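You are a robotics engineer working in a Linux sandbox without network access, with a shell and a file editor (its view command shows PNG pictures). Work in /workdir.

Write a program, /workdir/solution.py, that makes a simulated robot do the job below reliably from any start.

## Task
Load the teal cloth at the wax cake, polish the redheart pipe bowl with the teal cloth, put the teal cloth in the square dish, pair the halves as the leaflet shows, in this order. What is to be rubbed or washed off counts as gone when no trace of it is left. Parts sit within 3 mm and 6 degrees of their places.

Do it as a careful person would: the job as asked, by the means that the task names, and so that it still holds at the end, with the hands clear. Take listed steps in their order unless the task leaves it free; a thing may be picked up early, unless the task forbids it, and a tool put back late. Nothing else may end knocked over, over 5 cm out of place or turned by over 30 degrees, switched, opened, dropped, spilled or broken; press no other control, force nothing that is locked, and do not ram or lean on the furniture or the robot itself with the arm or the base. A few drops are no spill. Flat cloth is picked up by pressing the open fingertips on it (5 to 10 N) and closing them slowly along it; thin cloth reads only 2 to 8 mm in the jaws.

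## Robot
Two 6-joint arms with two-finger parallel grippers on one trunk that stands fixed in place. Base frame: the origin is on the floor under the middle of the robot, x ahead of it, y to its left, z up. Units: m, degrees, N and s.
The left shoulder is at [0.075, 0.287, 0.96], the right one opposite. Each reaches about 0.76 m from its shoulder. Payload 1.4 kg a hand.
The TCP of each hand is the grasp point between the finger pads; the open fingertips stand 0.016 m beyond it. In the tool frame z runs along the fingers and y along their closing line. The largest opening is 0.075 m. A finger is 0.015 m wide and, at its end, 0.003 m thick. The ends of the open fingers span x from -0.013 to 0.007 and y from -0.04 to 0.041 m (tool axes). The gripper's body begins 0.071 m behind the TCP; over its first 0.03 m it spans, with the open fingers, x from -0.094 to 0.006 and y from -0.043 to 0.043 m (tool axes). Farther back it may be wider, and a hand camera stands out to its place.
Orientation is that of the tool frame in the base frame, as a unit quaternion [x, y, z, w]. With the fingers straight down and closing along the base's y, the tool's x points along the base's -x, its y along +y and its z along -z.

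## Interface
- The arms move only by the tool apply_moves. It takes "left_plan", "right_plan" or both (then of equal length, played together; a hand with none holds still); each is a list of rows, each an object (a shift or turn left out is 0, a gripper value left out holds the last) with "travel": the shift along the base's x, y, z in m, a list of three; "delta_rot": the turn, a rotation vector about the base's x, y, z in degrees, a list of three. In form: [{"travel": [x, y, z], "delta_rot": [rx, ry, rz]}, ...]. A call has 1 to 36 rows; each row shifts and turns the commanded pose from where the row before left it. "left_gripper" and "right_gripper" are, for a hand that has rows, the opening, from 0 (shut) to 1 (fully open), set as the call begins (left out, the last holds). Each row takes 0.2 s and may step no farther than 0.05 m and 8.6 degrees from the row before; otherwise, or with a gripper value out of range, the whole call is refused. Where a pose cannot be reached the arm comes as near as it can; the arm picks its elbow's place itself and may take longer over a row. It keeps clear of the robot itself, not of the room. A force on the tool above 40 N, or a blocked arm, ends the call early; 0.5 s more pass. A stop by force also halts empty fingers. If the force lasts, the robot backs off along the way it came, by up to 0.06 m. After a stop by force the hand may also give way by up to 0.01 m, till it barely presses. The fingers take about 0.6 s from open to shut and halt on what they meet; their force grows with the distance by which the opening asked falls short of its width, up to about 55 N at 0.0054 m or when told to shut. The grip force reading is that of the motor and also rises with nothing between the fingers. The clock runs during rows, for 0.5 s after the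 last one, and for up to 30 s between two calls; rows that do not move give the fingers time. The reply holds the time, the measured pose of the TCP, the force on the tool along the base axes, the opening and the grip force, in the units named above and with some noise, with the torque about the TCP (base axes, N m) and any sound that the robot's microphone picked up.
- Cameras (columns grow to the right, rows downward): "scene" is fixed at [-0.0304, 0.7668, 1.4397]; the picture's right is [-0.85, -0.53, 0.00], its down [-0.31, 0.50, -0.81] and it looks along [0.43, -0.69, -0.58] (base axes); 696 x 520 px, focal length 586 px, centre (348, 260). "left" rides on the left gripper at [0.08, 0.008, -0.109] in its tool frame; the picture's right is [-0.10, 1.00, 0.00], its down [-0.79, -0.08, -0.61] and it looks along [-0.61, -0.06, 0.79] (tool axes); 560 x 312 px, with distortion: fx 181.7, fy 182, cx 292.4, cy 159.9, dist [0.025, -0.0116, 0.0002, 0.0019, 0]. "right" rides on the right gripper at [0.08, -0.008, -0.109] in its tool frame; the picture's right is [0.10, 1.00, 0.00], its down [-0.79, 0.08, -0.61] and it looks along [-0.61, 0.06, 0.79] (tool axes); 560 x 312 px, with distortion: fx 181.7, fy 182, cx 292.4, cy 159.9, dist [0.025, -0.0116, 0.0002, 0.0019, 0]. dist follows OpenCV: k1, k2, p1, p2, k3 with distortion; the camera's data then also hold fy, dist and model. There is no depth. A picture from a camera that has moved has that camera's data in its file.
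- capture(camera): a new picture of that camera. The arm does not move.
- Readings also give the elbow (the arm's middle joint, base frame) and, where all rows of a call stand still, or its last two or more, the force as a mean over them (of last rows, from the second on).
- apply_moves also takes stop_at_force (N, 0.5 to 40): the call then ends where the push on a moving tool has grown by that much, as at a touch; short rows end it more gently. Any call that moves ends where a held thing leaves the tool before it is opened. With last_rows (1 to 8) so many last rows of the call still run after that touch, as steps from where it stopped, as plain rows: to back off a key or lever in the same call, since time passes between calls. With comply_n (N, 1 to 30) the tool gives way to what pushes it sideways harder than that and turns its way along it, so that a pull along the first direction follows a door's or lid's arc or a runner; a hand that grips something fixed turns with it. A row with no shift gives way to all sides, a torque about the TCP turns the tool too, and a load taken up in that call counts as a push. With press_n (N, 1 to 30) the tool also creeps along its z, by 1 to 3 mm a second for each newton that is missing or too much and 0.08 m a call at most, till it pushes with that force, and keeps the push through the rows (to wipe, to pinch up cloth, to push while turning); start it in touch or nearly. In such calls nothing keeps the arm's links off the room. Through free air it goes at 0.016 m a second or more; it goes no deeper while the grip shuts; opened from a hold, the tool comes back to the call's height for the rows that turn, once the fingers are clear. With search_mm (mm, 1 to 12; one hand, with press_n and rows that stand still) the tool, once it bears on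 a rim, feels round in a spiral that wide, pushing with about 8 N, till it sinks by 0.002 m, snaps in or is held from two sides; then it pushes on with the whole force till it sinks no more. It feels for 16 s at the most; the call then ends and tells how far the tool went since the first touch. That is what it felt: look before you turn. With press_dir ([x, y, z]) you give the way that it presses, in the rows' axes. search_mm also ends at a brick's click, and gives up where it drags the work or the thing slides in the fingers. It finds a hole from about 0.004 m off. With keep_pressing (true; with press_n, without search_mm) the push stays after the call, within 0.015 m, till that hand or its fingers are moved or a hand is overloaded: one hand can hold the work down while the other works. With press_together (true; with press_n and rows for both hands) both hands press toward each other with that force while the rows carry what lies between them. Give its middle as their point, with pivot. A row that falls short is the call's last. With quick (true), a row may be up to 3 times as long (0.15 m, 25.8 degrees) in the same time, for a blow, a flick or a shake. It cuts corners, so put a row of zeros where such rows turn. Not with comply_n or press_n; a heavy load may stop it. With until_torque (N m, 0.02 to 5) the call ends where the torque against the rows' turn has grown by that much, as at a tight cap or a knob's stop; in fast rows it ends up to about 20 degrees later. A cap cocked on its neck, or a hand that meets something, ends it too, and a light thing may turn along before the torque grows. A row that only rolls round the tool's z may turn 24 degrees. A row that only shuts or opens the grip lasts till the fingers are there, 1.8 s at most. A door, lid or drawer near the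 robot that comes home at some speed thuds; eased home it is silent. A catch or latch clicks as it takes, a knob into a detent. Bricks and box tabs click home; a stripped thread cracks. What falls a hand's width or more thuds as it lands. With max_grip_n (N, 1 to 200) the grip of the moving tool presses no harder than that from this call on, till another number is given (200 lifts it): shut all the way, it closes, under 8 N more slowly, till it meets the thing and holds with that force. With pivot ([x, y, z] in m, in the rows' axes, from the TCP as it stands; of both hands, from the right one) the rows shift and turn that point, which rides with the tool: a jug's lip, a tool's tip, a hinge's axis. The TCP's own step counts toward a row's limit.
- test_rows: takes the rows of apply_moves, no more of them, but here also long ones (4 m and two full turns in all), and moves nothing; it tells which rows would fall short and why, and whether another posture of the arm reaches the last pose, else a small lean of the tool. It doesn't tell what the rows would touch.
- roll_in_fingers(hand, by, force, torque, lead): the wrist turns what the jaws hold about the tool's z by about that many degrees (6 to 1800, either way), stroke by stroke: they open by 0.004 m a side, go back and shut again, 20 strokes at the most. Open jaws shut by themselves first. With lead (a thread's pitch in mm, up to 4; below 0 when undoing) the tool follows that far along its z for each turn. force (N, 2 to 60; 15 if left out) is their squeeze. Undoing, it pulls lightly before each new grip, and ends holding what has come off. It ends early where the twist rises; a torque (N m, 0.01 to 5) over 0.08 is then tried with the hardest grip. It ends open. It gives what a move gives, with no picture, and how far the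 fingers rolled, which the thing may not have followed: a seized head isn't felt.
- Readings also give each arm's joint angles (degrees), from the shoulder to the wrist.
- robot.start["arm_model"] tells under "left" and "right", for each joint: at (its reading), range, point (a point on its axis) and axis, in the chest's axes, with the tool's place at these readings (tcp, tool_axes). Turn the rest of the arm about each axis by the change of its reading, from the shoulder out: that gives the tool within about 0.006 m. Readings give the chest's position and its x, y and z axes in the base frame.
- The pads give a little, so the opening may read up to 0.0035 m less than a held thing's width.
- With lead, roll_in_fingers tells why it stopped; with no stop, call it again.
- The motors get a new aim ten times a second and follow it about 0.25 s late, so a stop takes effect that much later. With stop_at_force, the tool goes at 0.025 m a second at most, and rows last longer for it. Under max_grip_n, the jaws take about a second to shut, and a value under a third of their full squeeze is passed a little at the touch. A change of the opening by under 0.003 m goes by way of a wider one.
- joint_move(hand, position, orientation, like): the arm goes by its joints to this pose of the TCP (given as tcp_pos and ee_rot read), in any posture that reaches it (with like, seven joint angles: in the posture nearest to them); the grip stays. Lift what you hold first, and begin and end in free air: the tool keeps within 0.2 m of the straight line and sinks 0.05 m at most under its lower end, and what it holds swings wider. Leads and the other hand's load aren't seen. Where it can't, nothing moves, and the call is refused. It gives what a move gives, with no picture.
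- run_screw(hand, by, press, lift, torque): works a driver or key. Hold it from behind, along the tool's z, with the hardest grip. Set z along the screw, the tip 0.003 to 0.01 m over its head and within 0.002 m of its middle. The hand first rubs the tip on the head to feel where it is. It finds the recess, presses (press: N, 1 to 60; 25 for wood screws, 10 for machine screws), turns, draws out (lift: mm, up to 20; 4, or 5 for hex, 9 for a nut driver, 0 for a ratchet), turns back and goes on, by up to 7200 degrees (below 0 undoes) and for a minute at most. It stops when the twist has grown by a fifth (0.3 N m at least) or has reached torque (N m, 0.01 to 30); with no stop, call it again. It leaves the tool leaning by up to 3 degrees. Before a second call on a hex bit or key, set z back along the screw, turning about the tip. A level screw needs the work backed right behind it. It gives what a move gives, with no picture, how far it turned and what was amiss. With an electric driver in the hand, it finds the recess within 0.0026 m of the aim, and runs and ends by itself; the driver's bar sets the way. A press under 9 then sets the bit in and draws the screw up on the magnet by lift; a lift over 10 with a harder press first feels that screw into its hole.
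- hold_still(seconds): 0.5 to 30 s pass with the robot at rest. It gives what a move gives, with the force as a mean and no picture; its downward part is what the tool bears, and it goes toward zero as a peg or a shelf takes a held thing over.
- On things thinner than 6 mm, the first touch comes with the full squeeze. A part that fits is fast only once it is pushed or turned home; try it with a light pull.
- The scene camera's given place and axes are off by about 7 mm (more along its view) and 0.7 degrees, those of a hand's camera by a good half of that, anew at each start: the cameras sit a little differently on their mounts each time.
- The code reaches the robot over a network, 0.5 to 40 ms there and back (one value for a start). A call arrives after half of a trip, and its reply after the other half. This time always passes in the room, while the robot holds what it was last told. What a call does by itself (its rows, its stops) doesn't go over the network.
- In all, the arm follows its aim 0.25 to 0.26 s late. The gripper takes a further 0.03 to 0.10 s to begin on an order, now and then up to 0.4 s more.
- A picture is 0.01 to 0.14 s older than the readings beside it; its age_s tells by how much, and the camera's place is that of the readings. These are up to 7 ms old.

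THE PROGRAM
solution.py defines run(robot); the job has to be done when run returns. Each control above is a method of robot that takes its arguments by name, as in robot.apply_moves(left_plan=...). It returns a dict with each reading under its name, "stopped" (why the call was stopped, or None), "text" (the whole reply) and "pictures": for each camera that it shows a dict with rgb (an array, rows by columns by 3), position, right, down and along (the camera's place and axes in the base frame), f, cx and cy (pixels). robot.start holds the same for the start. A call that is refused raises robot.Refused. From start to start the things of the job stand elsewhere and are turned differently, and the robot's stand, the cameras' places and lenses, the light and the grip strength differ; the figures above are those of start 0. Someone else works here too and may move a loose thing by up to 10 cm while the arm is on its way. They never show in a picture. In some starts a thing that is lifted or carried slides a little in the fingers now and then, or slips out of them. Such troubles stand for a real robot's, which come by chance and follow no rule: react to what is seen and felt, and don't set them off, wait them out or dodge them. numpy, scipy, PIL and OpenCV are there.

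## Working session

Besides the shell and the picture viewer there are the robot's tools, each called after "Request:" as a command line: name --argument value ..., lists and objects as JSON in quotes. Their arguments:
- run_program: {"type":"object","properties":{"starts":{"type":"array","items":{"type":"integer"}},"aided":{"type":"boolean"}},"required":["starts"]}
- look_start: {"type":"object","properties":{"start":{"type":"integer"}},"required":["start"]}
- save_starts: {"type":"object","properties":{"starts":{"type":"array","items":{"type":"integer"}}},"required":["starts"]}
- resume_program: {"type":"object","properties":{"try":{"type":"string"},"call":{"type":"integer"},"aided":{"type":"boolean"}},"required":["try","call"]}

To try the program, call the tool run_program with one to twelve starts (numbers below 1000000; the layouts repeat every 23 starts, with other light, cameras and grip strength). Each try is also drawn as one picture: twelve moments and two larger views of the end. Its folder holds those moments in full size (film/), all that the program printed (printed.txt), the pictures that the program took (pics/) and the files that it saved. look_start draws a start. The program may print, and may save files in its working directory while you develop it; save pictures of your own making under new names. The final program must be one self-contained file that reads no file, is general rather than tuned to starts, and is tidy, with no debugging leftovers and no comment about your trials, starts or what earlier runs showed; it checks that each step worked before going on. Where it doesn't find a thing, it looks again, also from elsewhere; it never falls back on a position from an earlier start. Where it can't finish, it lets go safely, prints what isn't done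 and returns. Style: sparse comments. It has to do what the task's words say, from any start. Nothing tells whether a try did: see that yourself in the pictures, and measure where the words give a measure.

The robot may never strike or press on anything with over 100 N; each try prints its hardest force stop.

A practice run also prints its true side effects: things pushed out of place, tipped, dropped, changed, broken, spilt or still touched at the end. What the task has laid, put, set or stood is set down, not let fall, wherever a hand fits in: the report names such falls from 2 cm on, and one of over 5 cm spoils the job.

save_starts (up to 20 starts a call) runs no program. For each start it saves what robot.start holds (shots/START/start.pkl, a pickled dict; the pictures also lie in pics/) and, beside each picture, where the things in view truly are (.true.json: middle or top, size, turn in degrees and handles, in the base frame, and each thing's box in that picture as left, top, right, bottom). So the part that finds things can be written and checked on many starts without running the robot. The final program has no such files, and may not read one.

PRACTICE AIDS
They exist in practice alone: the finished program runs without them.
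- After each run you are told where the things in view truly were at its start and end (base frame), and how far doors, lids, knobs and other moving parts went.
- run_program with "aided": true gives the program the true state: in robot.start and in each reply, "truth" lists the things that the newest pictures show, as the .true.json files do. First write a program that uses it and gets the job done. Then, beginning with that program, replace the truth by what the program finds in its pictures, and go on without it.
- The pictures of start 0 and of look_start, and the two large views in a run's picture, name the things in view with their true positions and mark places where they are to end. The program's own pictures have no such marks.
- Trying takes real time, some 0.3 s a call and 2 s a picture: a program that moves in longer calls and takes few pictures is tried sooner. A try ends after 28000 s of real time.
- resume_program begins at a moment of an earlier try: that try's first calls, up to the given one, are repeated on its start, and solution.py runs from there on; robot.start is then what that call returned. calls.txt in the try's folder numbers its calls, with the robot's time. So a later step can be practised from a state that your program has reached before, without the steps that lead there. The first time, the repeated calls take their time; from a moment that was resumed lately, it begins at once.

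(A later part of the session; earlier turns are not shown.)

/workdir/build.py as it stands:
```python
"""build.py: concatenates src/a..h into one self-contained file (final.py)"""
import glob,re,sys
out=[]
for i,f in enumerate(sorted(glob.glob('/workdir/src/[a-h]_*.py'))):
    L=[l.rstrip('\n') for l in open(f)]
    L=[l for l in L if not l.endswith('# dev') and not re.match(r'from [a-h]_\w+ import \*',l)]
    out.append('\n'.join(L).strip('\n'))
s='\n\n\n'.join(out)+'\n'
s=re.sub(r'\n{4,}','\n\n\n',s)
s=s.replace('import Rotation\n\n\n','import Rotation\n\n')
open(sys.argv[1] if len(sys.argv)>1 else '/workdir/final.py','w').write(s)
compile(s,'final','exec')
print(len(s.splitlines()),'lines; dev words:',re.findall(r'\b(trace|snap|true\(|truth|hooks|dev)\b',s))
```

View /workdir/v/a.jpg

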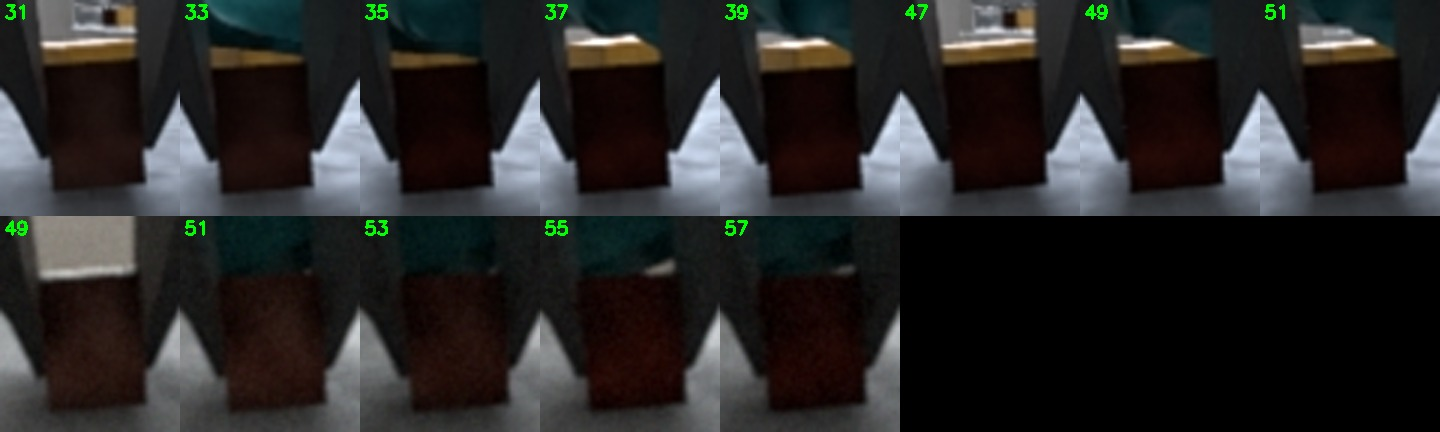

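```bash
cd /workdir && ls && cat solution.py && wc -l src/*.py
```

```text
__pycache__
bl.py
build.py
bundle.py
crop.py
dev.py
driver.py
errm.py
exa.py
exp.py
exs.py
final.py
fing.py
fm.py
fm2.py
gam.py
ht.py
hu.py
lagd.py
lean.py
mer.py
mont.py
mos.py
near.py
old
pics
pl.py
rk.py
rk2.py
rk3.py
runs
seat.sh
shots
show.py
sl2.py
slips.py
sn.py
snm.py
solution.py
src
start0
sub.py
surv.py
t1.py
t2.py
t3.py
t4.py
t5.py
t6.py
t7.py
top.py
tr.sh
truth.py
v
vis.py
x_body.py
x_drag.py
x_drop.py
x_far.py
x_pair.py
x_rack.py
import sys; sys.path[:0]=['/workdir','/workdir/src']
import dev, hooks, h_job
def run(robot):
    r=dev.Rec(robot)
    try: h_job.run(r)
    finally: r.save()
   153 src/a_kin.py
   176 src/b_shapes.py
   231 src/c_view.py
   292 src/d_arms.py
   480 src/e_world.py
   245 src/f_plan.py
   402 src/g_hands.py
   298 src/h_job.py
    30 src/hooks.py
  2307 total
```

```bash
cd /workdir && python build.py && wc -l final.py && python -c "import final" && cp -r src old/src032 && nproc && cat src/h_job.py
```

```text
2240 lines; dev words: ['trace', 'trace']
2240 final.py
2
from g_hands import *

BOWL = 'redheart bowl'
PINCH_GAP, PRESS = 0.045, 4
HANGING = Shape([], outline(rectangle((-0.04, 0.04), (-0.015, 0.015), 0.035), UP))
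HOLD = grasp('bowl', 0, 45, back=0.011)
RUB = pose(ry(20) @ aim(90, 5), (0.004, 0, 0.003)) @ shift(*-TIP)


class Job(Hands):
    """The steps of the task. The right hand works the cloth while the left one steadies the bowl."""

    def __init__(self, robot):
        super().__init__(robot)
        self.waxed, self.hazy, self.trouble = False, None, None

    def easiest(self, arm, point, azimuths, gap, skip, turn_cost=0.):
        """The most upright comfortable pose with the fingertips at a point."""
        azimuth, tilt = np.meshgrid(azimuths, np.arange(4, 42, 3))
        poses = tips_at(aim(azimuth, tilt), point)
        cost = Planner(self, skip).cost(arm, poses, gap) + 0.1 * tilt + turn_cost
        if not np.isfinite(cost.min()):
            raise Trouble(f'the {arm.name} hand cannot get at the {skip[0]}')
        return poses.reshape(-1, 4, 4)[cost.argmin()]

    def beside(self, arm, T):
        """Above a pose and to the side nearer the arm, so that the hanging cloth hides nothing there."""
        poses = shift(z=0.07) @ T @ pose(p=[(0, -0.06, 0), (0, 0.06, 0)])
        return poses[norm(poses[:, :2, 3] - (0.3, 0.3 * arm.side)).argmin()]

    def take_cloth(self):
        arm = self.right
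        cloth, skew = self.find('cloth'), np.tile([0, -12, 12, -25, 25], 2)
        T = self.easiest(arm, cloth.middle, yaw_of(cloth.T) + np.repeat([0, 180], 5) + skew, PINCH_GAP, ['cloth'], 0.12 * np.abs(skew))
        self.move(arm, shift(z=0.035) @ hover(T), opening=OPEN)
        self.look(arm, ['cloth'])
        if self.things['cloth'].trust < 0.5 or norm(self.things['cloth'].middle - cloth.middle) > 0.015:
            raise Trouble('the cloth has moved')
        T = shift(*self.things['cloth'].middle - cloth.middle) @ T
        arm.go(shift(z=0.025) @ T, 0.015, opening=PINCH_GAP)
        view = self.look(arm)
        if view.sample(view.maps['teal'], view.project(apply(T, TIP) + ring(0.012, 8))).mean() < 0.5:
            self.lose('cloth')
        arm.go(shift(z=0.007) @ T, 0.008)
        arm.settle(shift(z=0.005) @ T, TIP, (3, 3, 3), 4)
        arm.go(shift(z=-0.014) @ T, 0.005, touching=True)
        arm.send(rest=10, opening=0, max_grip_n=7)
        arm.send(rest=3, opening=0, max_grip_n=200)
        trace('pinch', arm.gap * 1e3, 'tilt', np.degrees(np.arccos(-T[2, 2])), arm.force, arm.miss(T, TIP))  # dev
        self.things.pop('cloth')
        arm.held = Body(HANGING, shift(*TIP))
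        arm.held.name = 'cloth'
        arm.go(shift(z=0.07) @ T, 0.01)
        self.watch(arm)

    def scrub(self, arm, face, T, reach, edge, rounds):
        """Presses the cloth on a face and moves it to and fro along the face's x; gives the distance that it slid.

        The arm is soft, so it also leans into each stroke, by as much as the last strokes fell short.
        """
        along, across, normal = face[:3, :3].T
        arm.go(shift(*0.012 * normal) @ T, 0.01)
        arm.settle(shift(*0.012 * normal) @ T, TIP, 3, 4, 2)
        drive, aside, way, at, distance = {1: 1.2, -1: 1.5}, 0., -1, 0., 0.
        path = [arm.lean(arm.joints(shift(*z * normal) @ T), -push * normal, TIP) for z, push in ((0.007, 0), (0.003, 0), (0, 1), (0, 2.5), (0, PRESS))]
        for lap in range(rounds):
            for _ in range(1 if lap < 4 else 3):
                for s, share in ((-0.6, 0.7), (0., 1), (0.6, 1), (1, 1), (1, 1)):
                    q = arm.joints(shift(*way * s * reach * along) @ T)
                    path.append(arm.lean(q, way * share * drive[way] * along + aside * across - PRESS * normal, TIP))
                way = -way
            arm.follow(path, touching=True)
            x, y, z = -arm.miss(T, TIP)[:3] @ face[:3, :3]
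            trace('scrub', np.array([x, y, z]) * 1e3, drive[-way], aside, arm.force, arm.gap * 1e3)  # dev
            if z < -0.007 or abs(x) > edge or not self.still_holds(arm):
                break
            drive[-way] = np.clip(drive[-way] + 130 * (reach + way * x), 0, 2 * PRESS)
            aside = np.clip(aside - 70 * y, -2, 2)
            distance, at, path = distance + abs(x - at) * (1 if lap < 4 else 3), x, []
        arm.go(shift(*0.04 * normal) @ T, 0.012)
        return distance

    def load_cloth(self):
        arm = self.right
        if not arm.held:
            self.take_cloth()
        wax = self.find('wax')
        top = apply(wax.T, (0, 0, 0.032))
        T = self.easiest(arm, top, yaw_of(wax.T) + np.arange(0, 360, 15), 0.004, ['wax'])
        self.move(arm, self.beside(arm, T), 0.045)
        if 'wax' not in self.watch(arm, ['wax']).fresh:
            self.lose('wax')
        if norm(self.things['wax'].middle - wax.middle) > 0.015:
            raise Trouble('the wax has moved')
        T = shift(*self.things['wax'].middle - wax.middle) @ T
        arm.go(shift(z=0.04) @ T, 0.015)
        if self.scrub(arm, wax.T @ pose(rz(90)), T, 0.02, 0.036, 6) < 0.1:
            self.lose('wax')
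        self.watch(arm)
        self.waxed = True

    def bench_costs(self, planner, places):
        cost = planner.cost(self.left, places @ HOLD.T, HOLD.gap) + planner.cost(self.right, places @ SEAT @ RUB, 0.004)
        return cost + 20 * ramp(norm(places[..., :3, 3] - self.things['wax'].middle), 0.19, 0.1)

    def bench_bowl(self):
        """Sees to it that the bowl lies where one hand can hold it and the other rub it."""
        def benches():
            planner = Planner(self, [BOWL])
            places, extra = planner.staging()
            cost = extra + self.bench_costs(planner, places)
            best = np.argsort(cost)[:25]
            return planner, places[best], cost[best]

        def route(start):
            planner, places, cost = benches()
            return planner.route('bowl', start, places, lambda grasps: planner.costs(grasps, places) + 2 * (cost - cost[0])[:, None])

        self.find('wax')
        for _ in range(3):
            start = self.find(BOWL).T
            planner, _, cost = benches()
            trace('bench', self.bench_costs(planner, start[None]), cost[0])  # dev
            if upright(start) and self.bench_costs(planner, start[None])[0] < cost[0] + 5:
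                return
            if self.right.held and route(start).cost > 45:
                self.lay_cloth_aside()
            self.move_part(BOWL, route, lambda leg: self.put_down(leg.arm, leg.place, leg.grasp.gap))

    def redness(self):
        """The haze greys the bowl; this is its red over its green, as the hand that holds it sees it."""
        view = self.look(self.left, [BOWL])
        inside = cv2.erode(view.cover(self.things[BOWL].pieces()[:1]).astype(np.uint8), np.ones((7, 7))) > 0
        if (inside & ~view.hidden).sum() < 30:
            raise Trouble('the bowl cannot be seen')
        trace('red', np.percentile(view.tint[inside & ~view.hidden, 0], [5, 25, 50, 75, 95]) * 100)  # dev
        return np.median(view.tint[inside & ~view.hidden, 0])

    def rub_bowl(self):
        """Rubs until a whole further round makes the bowl no redder, and gives its redness then."""
        left, right = self.arms
        self.take_hold(left, BOWL, HOLD)
        left.steadying = True
        reds, rubbed = [self.redness()], 0.
        self.hazy = self.hazy or reds[0]
        face = self.things[BOWL].T @ SEAT
        right.travel(shift(*0.05 * face[:3, 2] + 0.03 * face[:3, 0]) @ face @ RUB, 0.045)
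        right.go(shift(*0.035 * face[:3, 2]) @ face @ RUB, 0.015)
        for _ in range(14):
            self.watch(right)
            face = self.things[BOWL].T @ SEAT
            rubbed += self.scrub(right, face, face @ RUB, 0.009, 0.018, 7)
            trace('rubbed', rubbed * 1e3)  # dev
            if rubbed > 0.15:
                reds, rubbed = reds + [self.redness()], 0.
                if len(reds) > 2 and reds[-1] < reds[-2] + 0.025:
                    break
        else:
            raise Trouble('the cloth does not stay on the bowl')
        self.watch(right)
        self.park(right)
        left.steadying = False
        left.relax(rest=4, opening=PICK_GAP)
        left.go(hover(left.T), 0.012)
        self.sight(left, BOWL)
        return reds[-1]

    def polish(self):
        """Where the bowl stops short of a deep red, fresh wax shows whether more haze comes off."""
        red = 0.
        for _ in range(4):
            self.bench_bowl()
            if not self.waxed or not self.right.held:
                self.load_cloth()
            before, red = red, self.rub_bowl()
            if red > self.hazy + 0.42 or self.hazy + 0.15 < red < before + 0.04:
                return
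            self.waxed = False
        raise Trouble('the haze does not come off the bowl')

    def lay_cloth(self, T):
        arm = self.right
        arm.go(shift(z=0.04) @ T, 0.015)
        arm.settle(shift(z=0.04) @ T, TIP, (2, 2, 8), 5)
        arm.go(T, 0.007, touching=True)
        arm.held, self.last_seen['cloth'] = None, apply(T, TIP)
        arm.relax(rest=4, opening=0.03)
        arm.go(shift(z=0.1) @ T, 0.015)

    def lay_cloth_aside(self):
        places, extra = Planner(self).spots()
        place = places[(extra + 8 * norm(places - (0.4, -0.15, TABLE))).argmin()]
        T = self.easiest(self.right, place + 0.008 * UP, np.arange(0, 360, 15), 0.03, ['cloth'])
        self.move(self.right, shift(z=0.09) @ T, 0.045)
        self.lay_cloth(T)

    def put_cloth(self):
        arm = self.right
        if not arm.held and self.cloth_in_dish():
            return
        if not arm.held:
            self.take_cloth()
        dish = self.find('dish')
        T = self.easiest(arm, apply(dish.T, (0, 0, 0.016)), yaw_of(dish.T) + np.array([90, -90, 0, 180]), 0.03, ['dish'], np.array([0, 0, 4, 4]))
        self.move(arm, shift(z=0.09) @ T, 0.045)
        self.watch(arm, ['dish'])
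        if self.things['dish'].trust < 0.5 or norm(self.things['dish'].middle - dish.middle) > 0.015:
            raise Trouble('the dish has moved')
        self.lay_cloth(shift(*self.things['dish'].middle - dish.middle) @ T)
        self.look(arm, ['dish', 'cloth'])
        if not self.cloth_in_dish():
            raise Trouble('the cloth is not in the dish')

    def cloth_in_dish(self):
        cloth, dish = self.find('cloth'), self.find('dish')
        P = np.abs(apply(inv(dish.T), cloth.patch)[:, :2])
        trace('cloth in dish', apply(inv(dish.T), cloth.middle) * 1e3, (P < (0.068, 0.058)).all(1).mean(), true('dish'))  # dev
        return (P < (0.068, 0.058)).all(1).mean() > 0.88

    def next_part(self, left_over, faults):
        """Strays go first, bowls before stems and easy parts before hard ones, which leaves more room for those."""
        best, least = None, np.inf
        for name in left_over:
            bowl = name.replace('stem', 'bowl')
            blocked = any(self.lies_at(other, name, 0.04) for other in left_over if other != name)
            stray = name in self.fallen or name in self.things and off_rack(self.rack, self.things[name]) == 0
            cost = 40 * faults[name] + 35 * ('stem' in name) + 200 * blocked - 100 * stray
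            if cost < least and faults[name] < 7 and (name == bowl or bowl not in left_over):
                cost += np.clip(self.route_home(name, self.things[name].T).cost - 22, 0, 30) if self.knows(name) else 30
                best, least = (name, cost) if cost < least else (best, least)
        return best

    def pair_all(self):
        """Seats every part, then looks over the whole rack and does again whatever has not stayed in its place."""
        faults = dict.fromkeys(PARTS, 0)
        left_over = sorted(PARTS, key=lambda name: name != BOWL)
        for _ in range(3):
            while left_over:
                name = self.next_part(left_over, faults)
                if name is None:
                    raise Trouble(f'these are not in their places: {", ".join(left_over)}')
                if self.attempt(self.pair, name):
                    left_over.remove(name)
                    continue
                faults[name] += 1
                if faults[name] % 2 == 0 and name in self.things and off_rack(self.rack, self.things[name]) > 0:
                    self.upset(name)
                bowl = name.replace('stem', 'bowl')
                if faults[name] > 1 and bowl != name and not self.lies_at(name, name, 0.04) and not self.attempt(self.inspect, bowl):
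                    left_over.append(bowl)
            stems = [name for name in PARTS if 'stem' in name]
            for y in (-0.07, 0.07):
                view = self.look_at(apply(self.rack.T, (0, y, 0.04)), ())
                stems = [name for name in stems if not (view and vantage(view, self.things[name]) > 0.9 and self.examine(view, name))]
            left_over = [name for name in stems if not self.attempt(self.inspect, name)]
            if not left_over:
                return
        raise Trouble(f'these do not stay in their places: {", ".join(left_over)}')

    def attempt(self, step, *arguments):
        """Tells whether a step worked; after any trouble the hands are cleared first."""
        try:
            step(*arguments)
            return True
        except Trouble as trouble:
            trace('TROUBLE', trouble)  # dev
            print(f'Setback: {trouble}.')
            self.trouble = trouble
        for _ in range(3):
            try:
                self.recover()
                return False
            except Trouble as trouble:
                trace('TROUBLE in recovery', trouble)  # dev
                print(f'Setback while clearing the hands: {trouble}.')
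        return False

    def finish(self):
        """Lays down whatever is still held and takes the hands away."""
        self.attempt(self.recover)
        if self.right.held and not self.right.held.shape.solids:
            self.attempt(self.lay_cloth_aside)
        for arm in self.arms:
            self.attempt(self.park, arm)


def run(robot):
    job = Job(robot)
    steps = [(job.begin, 2, 'looking over the table'), (job.polish, 8, 'waxing the cloth and polishing the redheart bowl'),
             (job.put_cloth, 6, 'putting the cloth in the dish'), (job.pair_all, 1, 'pairing the halves')]
    try:
        while steps and any(job.attempt(steps[0][0]) for _ in range(steps[0][1])):
            steps.pop(0)
    except Exception as error:
        trace('ERROR', __import__('traceback').format_exc())  # dev
        job.trouble = error
    job.finish()
    print(f'Not done: {"; ".join(step[2] for step in steps)} ({job.trouble})' if steps else 'Done.')
```

```bash
cd /workdir && cat src/g_hands.py
```

```text
from f_plan import *

GRIP = 40
WIGGLE = np.outer([0.6, 0.9, -1.2, -1.6, 1.6, 2., -1., 0.], np.eye(6)[4])
SURVEY = ((0.42, -25, 0.93, 32), (0.53, -28, 0.88, 35), (0.52, -8, 0.88, 35), (0.40, 15, 0.89, 15),
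          (0.26, -5, 0.90, 5), (0.27, -55, 0.90, 5), (0.40, -50, 0.90, 20))


def polar(side, radius, outward, z, tilt):
    """A pose by its distance from the shoulder and its angle away from the robot's middle."""
    R = rz(side * outward)
    return pose(aim(side * outward, tilt), (0.06, 0.3 * side, z) + radius * R[:, 0])


def parked(side):
    return pose(aim(0, 10), (0.27, 0.38 * side, 0.93))


def hover(T):
    return shift(*(0.055 * UP - 0.03 * T[:3, 2] * (1, 1, 0))) @ T


class Hands(World):
    """Looking, picking up and setting down."""

    def park(self, arm):
        if norm(arm.T[:3, 3] - parked(arm.side)[:3, 3]) > 0.05:
            arm.travel(parked(arm.side))

    def move(self, arm, T, height=CRUISE, **options):
        """Sends one hand somewhere, with the other out of its way."""
        if not self.other(arm).steadying:
            self.park(self.other(arm))
        arm.travel(T, height, **options)

    def begin(self):
        """Finds the rack, which anchors everything else, and looks over the table with both hands."""
        racks = [self.overview(self.robot.start['pictures']['scene'])]
        for arm in self.arms:
            arm.jump(ik(arm.side, parked(arm.side)))
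        for outward in (45, 15, -30):
            if max(rack.merit for rack in racks) < 0.7:
                for arm in self.arms:
                    arm.travel(polar(arm.side, 0.22, outward, 0.95, 10))
                racks.append(self.overview(self.robot.capture(camera='scene')['pictures']['scene']))
        for arm in self.arms:
            if max(rack.merit for rack in racks) < 0.5:
                self.move(arm, polar(arm.side, *SURVEY[0]))
                racks.append(self.overview(self.robot.capture(camera=arm.name)['pictures'][arm.name]))
        rack = max(racks, key=lambda rack: rack.merit)
        trace('rack', rack.T[:3, 3] * 1e3, [round(r.merit, 2) for r in racks])  # dev
        if rack.merit < 0.45:
            raise Trouble('the rack was not found')
        self.rack = rack.moved(cov=spread(0.01, 0.01))
        for arm in self.arms:
            mounted = False
            for place in SURVEY:
                self.move(arm, polar(arm.side, *place))
                mounted = mounted or self.find_mount(arm)
                view = self.look(arm)
                trace(arm.name, 'survey', mounted, view.rack, view.score)  # dev

    def viewpoint(self, arm, point, veer=0):
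        """A pose from which the hand's camera sees a point of the table just below the fingers."""
        azimuth = np.degrees(np.arctan2(point[1] - 0.3 * arm.side, point[0] - 0.06)) + veer
        tilts = np.arange(5., 48, 3)
        R = aim(azimuth, tilts)
        eye = np.r_[point[:2], TABLE + (0.22 if arm.held else 0.18)] - np.outer(0.17 * np.tan(np.radians(tilts + 20)), rz(azimuth)[:, 0])
        poses = pose(R, eye - R @ arm.mount[:3, 3])
        balls = hand_balls(OPEN, arm.side)
        fine = (joint_room(arm.joints(poses)) > 8) & (box_distance(apply(poses, balls[:, :3]), *PLATFORM) > balls[:, 3] + 0.02).all(-1)
        return poses[fine.argmax()] if fine.any() else None

    def look_at(self, point, focus, veer=0):
        for arm in sorted(self.arms, key=lambda a: (a.held is not None, -a.side * point[1])):
            T = self.viewpoint(arm, point, veer)
            if T is not None and not arm.steadying:
                self.move(arm, T, opening=None if arm.held else OPEN)
                return self.look(arm, focus)

    def sight(self, arm, name):
        return name in self.look(arm, [name]).fresh

    def lose(self, name):
        if name in self.things:
            self.things[name].trust = min(self.things[name].trust, 0.2)
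        raise Trouble(f'the {name} is not where it was')

    def knows(self, name):
        return name in self.things and self.things[name].trust > 0.5

    def find(self, name):
        """A thing whose place is unsure is looked for round where it last was, then all over the table."""
        near = zip([0, 0, *ring(0.09, 4)], (0, 35, 0, 0, 0, 0)) if name in self.last_seen else ()
        points = [(self.last_seen[name] + d, veer) for d, veer in near]
        points += [(np.array([x, y, TABLE]), 0) for y in (-0.2, -0.4, 0., 0.2, 0.4) for x in (0.33, 0.5, 0.7)]
        for point, veer in points:
            if self.knows(name):
                break
            trace('seeking', name, point * 1e3)  # dev
            view = self.look_at(point, [name], veer)
            for at in self.strays(view, name)[:2] if view and name in self.fallen else ():
                if not self.knows(name):
                    views = [self.look_at(at, (), veer) for veer in (-45, 0, 45)]
                    self.recognise(name, at, [v for v in views if v] or [view])
        if not self.knows(name):
            self.upset(name)
            raise Trouble(f'the {name} was not found')
        return self.things[name]

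    def upset(self, name):
        """From now on it is in doubt on which side a part lies."""
        if name in PARTS:
            self.things.pop(name, None)
            self.last_seen.setdefault(name, self.rack.middle)
            self.fallen.add(name)

    def check_unmoved(self, name, planned):
        moved = between(planned, self.things[name].T)
        if norm(moved[:3]) > 0.012 or norm(moved[3:]) > 12:
            raise Trouble(f'the {name} has moved')

    def hover_over(self, arm, name, T):
        """Brings the hand over its pose T on a part, and makes sure that the part is still there."""
        planned = self.things[name].T
        self.move(arm, hover(planned @ T), opening=OPEN)
        if not self.sight(arm, name):
            self.lose(name)
        self.check_unmoved(name, planned)
        return planned

    def reach_for(self, arm, name, grasp):
        """Brings the open fingers round a part in steps, with a look after each."""
        planned, roomy = self.hover_over(arm, name, grasp.T), grasp.gap >= PICK_GAP
        arm.mishaps.append(self.things[name].T @ grasp.T)
        for height in (0.028, 0.) if roomy else (0.028, 0.014, 0.):
            arm.go(shift(z=height) @ self.things[name].T @ grasp.T, 0.012, opening=grasp.gap)
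            for _ in range(3):
                seen = self.sight(arm, name)
                if not seen and height > 0.02 and self.things[name].trust < 0.4:
                    self.lose(name)
                self.check_unmoved(name, planned)
                goal = shift(z=height) @ self.things[name].T @ grasp.T
                trace('reach', height, seen, self.things[name].merit, arm.miss(goal, TIP))  # dev
                across = 2.2 if roomy else 0.9
                if arm.settle(goal, TIP, (across, across, 4 if height else 1.8), 2.5, 5) == 0 or roomy:
                    break
        if norm(arm.miss(goal, TIP)[:3]) > 0.005:
            raise Trouble(f'the fingers did not get round the {name}')

    def take_hold(self, arm, name, grasp):
        self.reach_for(arm, name, grasp)
        arm.grip(0, GRIP)
        trace('shut', arm.gap * 1e3)  # dev
        if grasp.width == WIDTH and 0.005 < arm.gap - WIDTH < 0.01:
            arm.grip(arm.gap + 0.01)
            away = self.things[name].T[:3, :3] @ ((apply(grasp.T, TIP) - STUD[name.split()[1]]) * (1, 0, 1))
            away[2] = max(away[2], 0)
            clear = shift(*0.0045 * away / norm(away)) @ arm.T
            arm.go(clear, 0.003)
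            arm.settle(clear, TIP, (1.5, 1.5, 1.8), 3, 2)
            arm.grip(0, GRIP)
            trace('shut again', arm.gap * 1e3, arm.miss(clear, TIP))  # dev
        if abs(arm.gap - grasp.width) > 0.003:
            raise Trouble(f'the grip on the {name} is not square')
        arm.mishaps.pop()

    def pick(self, arm, name, grasp):
        self.take_hold(arm, name, grasp)
        self.sight(arm, name)
        part = self.things.pop(name)
        if upright(part.T):
            self.fallen.discard(name)
        T = inv(arm.T) @ part.T
        trace('in hand', between(inv(grasp.T), T))  # dev
        T[:3, :3] = turn(np.degrees(np.cross(T[:3, :3] @ grasp.T[:3, 1], (0, 1, 0)))) @ T[:3, :3]
        T[1, 3] -= apply(T, part.shape.middle)[1]
        arm.held = Body(part.shape, T, material=part.material)
        arm.held.name, arm.held.rest, arm.held.width = name, rest_of(name.split()[1], part.T), arm.gap

    def watch(self, arm, focus=()):
        """A look with something in the hand."""
        if not self.still_holds(arm):
            raise Trouble(f'the {arm.held.name} slipped out of the fingers')
        return self.look(arm, focus)

    def carry(self, arm, place):
        self.move(arm, place @ inv(arm.held.T))
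        self.watch(arm, [arm.held.name])

    def bring(self, arm, place, step=0.01, **options):
        arm.go(place @ inv(arm.held.T), step, **options)
        self.watch(arm)

    def off(self, arm, place):
        """How the held part lies in the frame of its place."""
        return between(np.eye(4), inv(place) @ arm.T @ arm.held.T)

    def height_over(self, arm, place):
        return apply(inv(place) @ arm.T @ arm.held.T, arm.held.shape.corners)[:, 2].min()

    def release(self, arm, T, gap):
        """Lets go of a part that rests at T, and lifts the hand off it."""
        held, arm.held = arm.held, None
        self.things[held.name] = part = held.moved(T, 4 * FLAT)
        self.last_seen[held.name] = part.middle
        part.trust = 0.8
        arm.relax(rest=4, opening=gap)
        arm.go(shift(z=0.03) @ arm.T, 0.012)
        return self.look(arm, [held.name])

    def put_down(self, arm, place, gap):
        name = arm.held.name
        arm.mishaps.append(place @ inv(arm.held.T))
        self.carry(arm, shift(z=0.035) @ place)
        self.bring(arm, shift(z=0.006) @ place)
        arm.mishaps.pop()
        for _ in range(2):
            height = self.height_over(arm, shift(z=TABLE))
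            trace('down', self.off(arm, place), height * 1e3)  # dev
            if height < 0.0012:
                break
            arm.go(shift(z=-height - 0.002) @ arm.T, 0.004, touching=True)
            self.watch(arm)
        self.release(arm, settled(name.split()[1], arm.T @ arm.held.T), gap)
        if name in self.fallen:
            self.upset(name)

    def line_up(self, arm, place, mm, slant=0.):
        """Holds the part at a place in the air, above all true to a line through it with this slant."""
        for _ in range(4):
            trace('over', self.off(arm, place), slant)  # dev
            goal = place @ shift(y=slant * np.clip(self.off(arm, place)[0], -0.003, 0.003))
            if arm.settle(goal @ inv(arm.held.T), arm.held.T[:3, 3], mm, (2, 2, 0.9), 2) == 0:
                return
            self.watch(arm)

    def steered(self, arm, place, mm, deg, joints):
        """Joint angles that bring the held part nearest to a place, by some joints only."""
        return arm.correction(arm.within_reach(place @ inv(arm.held.T)), arm.held.T[:3, 3], np.sqrt(np.diag(spread(mm, deg))), joints)

    def holding(self, arm, place):
        return arm.joints(arm.within_reach(place @ inv(arm.held.T)))

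    def seat_bowl(self, arm, home, aside):
        """The bowl's low end dips into the pocket, slides along it to the rail, and then the high end drops in."""
        def at(x, z, dip, y=0.):
            return home @ pose(ry(dip), (x, y, z))

        self.carry(arm, at(-0.013, 0.035, DIP))
        self.bring(arm, at(-0.009, 0.014, DIP, aside), 0.007)
        self.line_up(arm, at(-0.009, 0.012, DIP, aside), (3, 0.7, 2.5))
        down = [self.steered(arm, at(0, z, DIP, aside), (30, 0.3, 0.3), (3, 30, 0.7), [1, 4, 5]) for z in (0., -0.004)]
        arm.follow(np.vstack([np.linspace(arm.q, down[0], 6)[1:], np.linspace(*down, 8) + WIGGLE]), touching=True, rest=1)
        self.watch(arm)
        trace('dipped', self.off(arm, home), arm.force)  # dev
        if self.off(arm, home)[2] > 0.0068:
            return False, self.off(arm, home)[1]
        ahead = [self.holding(arm, at(*step)) for step in ((0.005, 0., DIP - 2), (0.003, -0.003, 0), (0., -0.006, 0))]
        path = [np.linspace(arm.q, ahead[0], 7)[1:], np.linspace(*ahead[:2], 3)[1:], np.linspace(*ahead[1:], 8) + WIGGLE / 2]
        arm.follow(np.vstack(path), touching=True, rest=1)
        self.watch(arm)
        trace('sunk', self.off(arm, home), arm.force)  # dev
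        return apply(inv(home) @ arm.T @ arm.held.T, (-LENGTH / 2, 0, 0))[2] < 0.0035, self.off(arm, home)[1]

    def seat_stem(self, arm, home, aside):
        """The stem comes down on the bowl's slope and slides on it, straight away from the shoulder, till the rail holds it back.

        The arm is stiff in that direction alone, so the stem sets out as far to the side as the slide will take back.
        """
        slant = np.tan(np.radians(self.holding(arm, home)[0] - yaw_of(home)))
        over = home @ shift(-0.006, aside - 0.006 * slant, 0.0045)
        self.carry(arm, home @ shift(-0.016, 0, 0.021))
        self.bring(arm, over @ shift(-0.002, -0.002 * slant, 0.0015), 0.007)
        self.line_up(arm, over, (2.8, 0.7, 2.2), slant)
        down = self.steered(arm, shift(z=-self.height_over(arm, home) - 0.002) @ arm.T @ arm.held.T, (99, 99, 0.3), 99, [1])
        arm.follow(np.linspace(arm.q, down, 5)[1:], touching=True, rest=1)
        self.watch(arm)
        trace('down', self.off(arm, home), self.height_over(arm, home) * 1e3, arm.force)  # dev
        for _ in range(3):
            beyond = max(self.off(arm, home)[0], 0) + 0.006
            ahead = self.steered(arm, home @ shift(beyond, 0, -0.001), (0.3, 99, 0.3), (99, 1, 99), [1, 2, 3])
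            arm.follow(np.linspace(arm.q, ahead, 7)[1:], touching=True, rest=1)
            trace('force', arm.force)  # dev
            arm.relax(rest=1)
            self.watch(arm)
            x, y, _, _, _, yaw = self.off(arm, home)
            trace('pushed', self.off(arm, home), self.height_over(arm, home) * 1e3, arm.force)  # dev
            if x < beyond - 0.003:
                break
        arm.held.T = arm.held.T @ shift(-max(x, 0))
        return x > -0.004 and abs(y) < 0.0014 and abs(yaw) < 3 and self.height_over(arm, home) < 0.004, y - slant * max(x, 0)

    def seat(self, arm, name):
        """Each new try aims off by half of what the last one strayed."""
        home, aside = self.home(name), 0.
        way_in, most = (self.seat_bowl, 0.001) if 'bowl' in name else (self.seat_stem, 0.0025)
        for _ in range(4):
            seated, strayed = way_in(arm, home, aside)
            if seated:
                break
            aside = np.clip(aside - 0.5 * strayed, -most, most)
        else:
            raise Trouble(f'the {name} does not go into its place')
        if not self.examine(self.release(arm, home, RACK_GAP), name):
            self.inspect(name)

    def inspect(self, name):
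        """Looks at a part's place in the rack from several sides until it shows the part there."""
        point = apply(self.home(name), describe(name)[0].middle)
        for veer in (0, 25, -25):
            view = self.look_at(point, [name], veer)
            if view and self.examine(view, name):
                return
        raise Trouble(f'the {name} is not in its place')

    def lies_at(self, name, place, within):
        """Whether a part lies at the place that belongs to another, or to itself."""
        return name in self.things and norm((self.things[name].middle - self.home(place)[:3, 3])[:2]) < within

    def pull(self, name, arm, nip, way):
        self.reach_for(arm, name, nip)
        arm.grip(0, 15)
        trace('nipped', arm.gap * 1e3)  # dev
        if arm.gap > 0.018:
            arm.mishaps.pop()
            arm.go(shift(*way + 0.003 * UP) @ arm.T, 0.006)
        arm.relax(rest=4, opening=nip.gap)

    def drag(self, name, arm, poke, way):
        planned = self.hover_over(arm, name, poke)
        for height in (0.02, 0.007):
            arm.go(shift(z=height) @ self.things[name].T @ poke, 0.01, opening=0, max_grip_n=GRIP)
            self.sight(arm, name)
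            self.check_unmoved(name, planned)
            T = self.things[name].T @ poke
            arm.settle(shift(z=height) @ T, TIP, (2, 2, 3), 4)
        T, pull = arm.within_reach(shift(z=-0.003) @ T), 1.5 * way / norm(way)
        path = [arm.lean(arm.joints(arm.within_reach(shift(z=z) @ T)), -push * UP, TIP) for z, push in ((0.005, 0), (0.002, 0), (0, 1), (0, 2), (0, 3))]
        path += [arm.lean(arm.joints(shift(*s * way) @ T), pull - 3 * UP, TIP) for s in np.linspace(0, 1, int(norm(way) / 0.005))]
        arm.follow(path, touching=True, rest=1)
        trace('dragged', arm.miss(shift(*way) @ T, TIP), arm.force)  # dev

    def draw_in(self, name):
        """Draws a part nearer: by its corners if the fingers get round them, else with the shut tips on top of it."""
        planner, kind, part = Planner(self, [name]), name.split()[1], self.things[name]
        pull = planner.pull(kind, part)
        arm, hold, way = pull or planner.drag(kind, part)
        trace('DRAG', name, bool(pull), arm.name, way * 1e3, apply(hold.T if pull else hold, TIP) * 1e3, [round(x) for x in arm.joints(part.T @ (hold.T if pull else hold))], true(name))  # dev
        (self.pull if pull else self.drag)(name, arm, hold, way)
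        part = self.things[name]
        part.T, part.trust = shift(*way) @ part.T, 0.3
        self.last_seen[name] = part.middle
        arm.go(hover(arm.T), 0.012)
        arm.grip(OPEN)
        self.sight(arm, name)

    def move_part(self, name, route, finish):
        """Follows a route leg by leg, planning anew each time the part lies on the table."""
        for _ in range(9):
            leg = route(self.find(name).T)
            trace('LEG', name, leg.arm.name, leg.last, leg.cost, 'tilt', np.degrees(np.arccos(-leg.grasp.T[2, 2])), 'gap', leg.grasp.gap * 1e3, leg.place[:2, 3] * 1e3, yaw_of(leg.place))  # dev
            if leg.cost > 45 and off_rack(self.rack, self.things[name]) > 0:
                self.draw_in(name)
                continue
            if not np.isfinite(leg.cost):
                raise Trouble(f'no hand can get at the {name}')
            self.pick(leg.arm, name, leg.grasp)
            if leg.last:
                return finish(leg)
            self.put_down(leg.arm, leg.place, leg.grasp.gap)
        raise Trouble(f'the {name} did not get to its place')

    def route_home(self, name, start):
        return Planner(self, [name, name.replace('stem', 'bowl')]).route_home(name.split()[1], start, self.home(name))

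    def pair(self, name):
        self.move_part(name, lambda T: self.route_home(name, T), lambda leg: self.seat(leg.arm, name))
        trace('DONE', name, true(name))  # dev

    def recover(self):
        """Back to empty hands above the table; the cloth alone stays in its hand."""
        for arm in (self.right, self.left):
            held, arm.steadying = arm.held, False
            if held and not self.still_holds(arm):
                self.last_seen[held.name], arm.held = arm.T[:3, 3], None
                self.upset(held.name)
            if not arm.held and arm.lowest(arm.T) < 0.05 and arm.gap > 0.01:
                arm.relax(rest=3, opening=max(arm.gap + 0.008, RACK_GAP))
            arm.rise(CRUISE, 0.012)
        for arm in self.arms:
            if arm.held and arm.held.shape.solids:
                self.set_aside(arm)

    def still_holds(self, arm):
        return abs(arm.gap - arm.held.width) < 0.01 if arm.held.shape.solids else arm.gap > 0.0012

    def set_aside(self, arm):
        planner = Planner(self)
        places, extra = planner.staging([arm.held.rest])
        cost = planner.cost(arm, places @ inv(arm.held.T), PICK_GAP) + extra + 10 * norm(places[:, :3, 3] - arm.T[:3, 3])
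        self.put_down(arm, places[cost.argmin()], arm.gap + 0.016)
```

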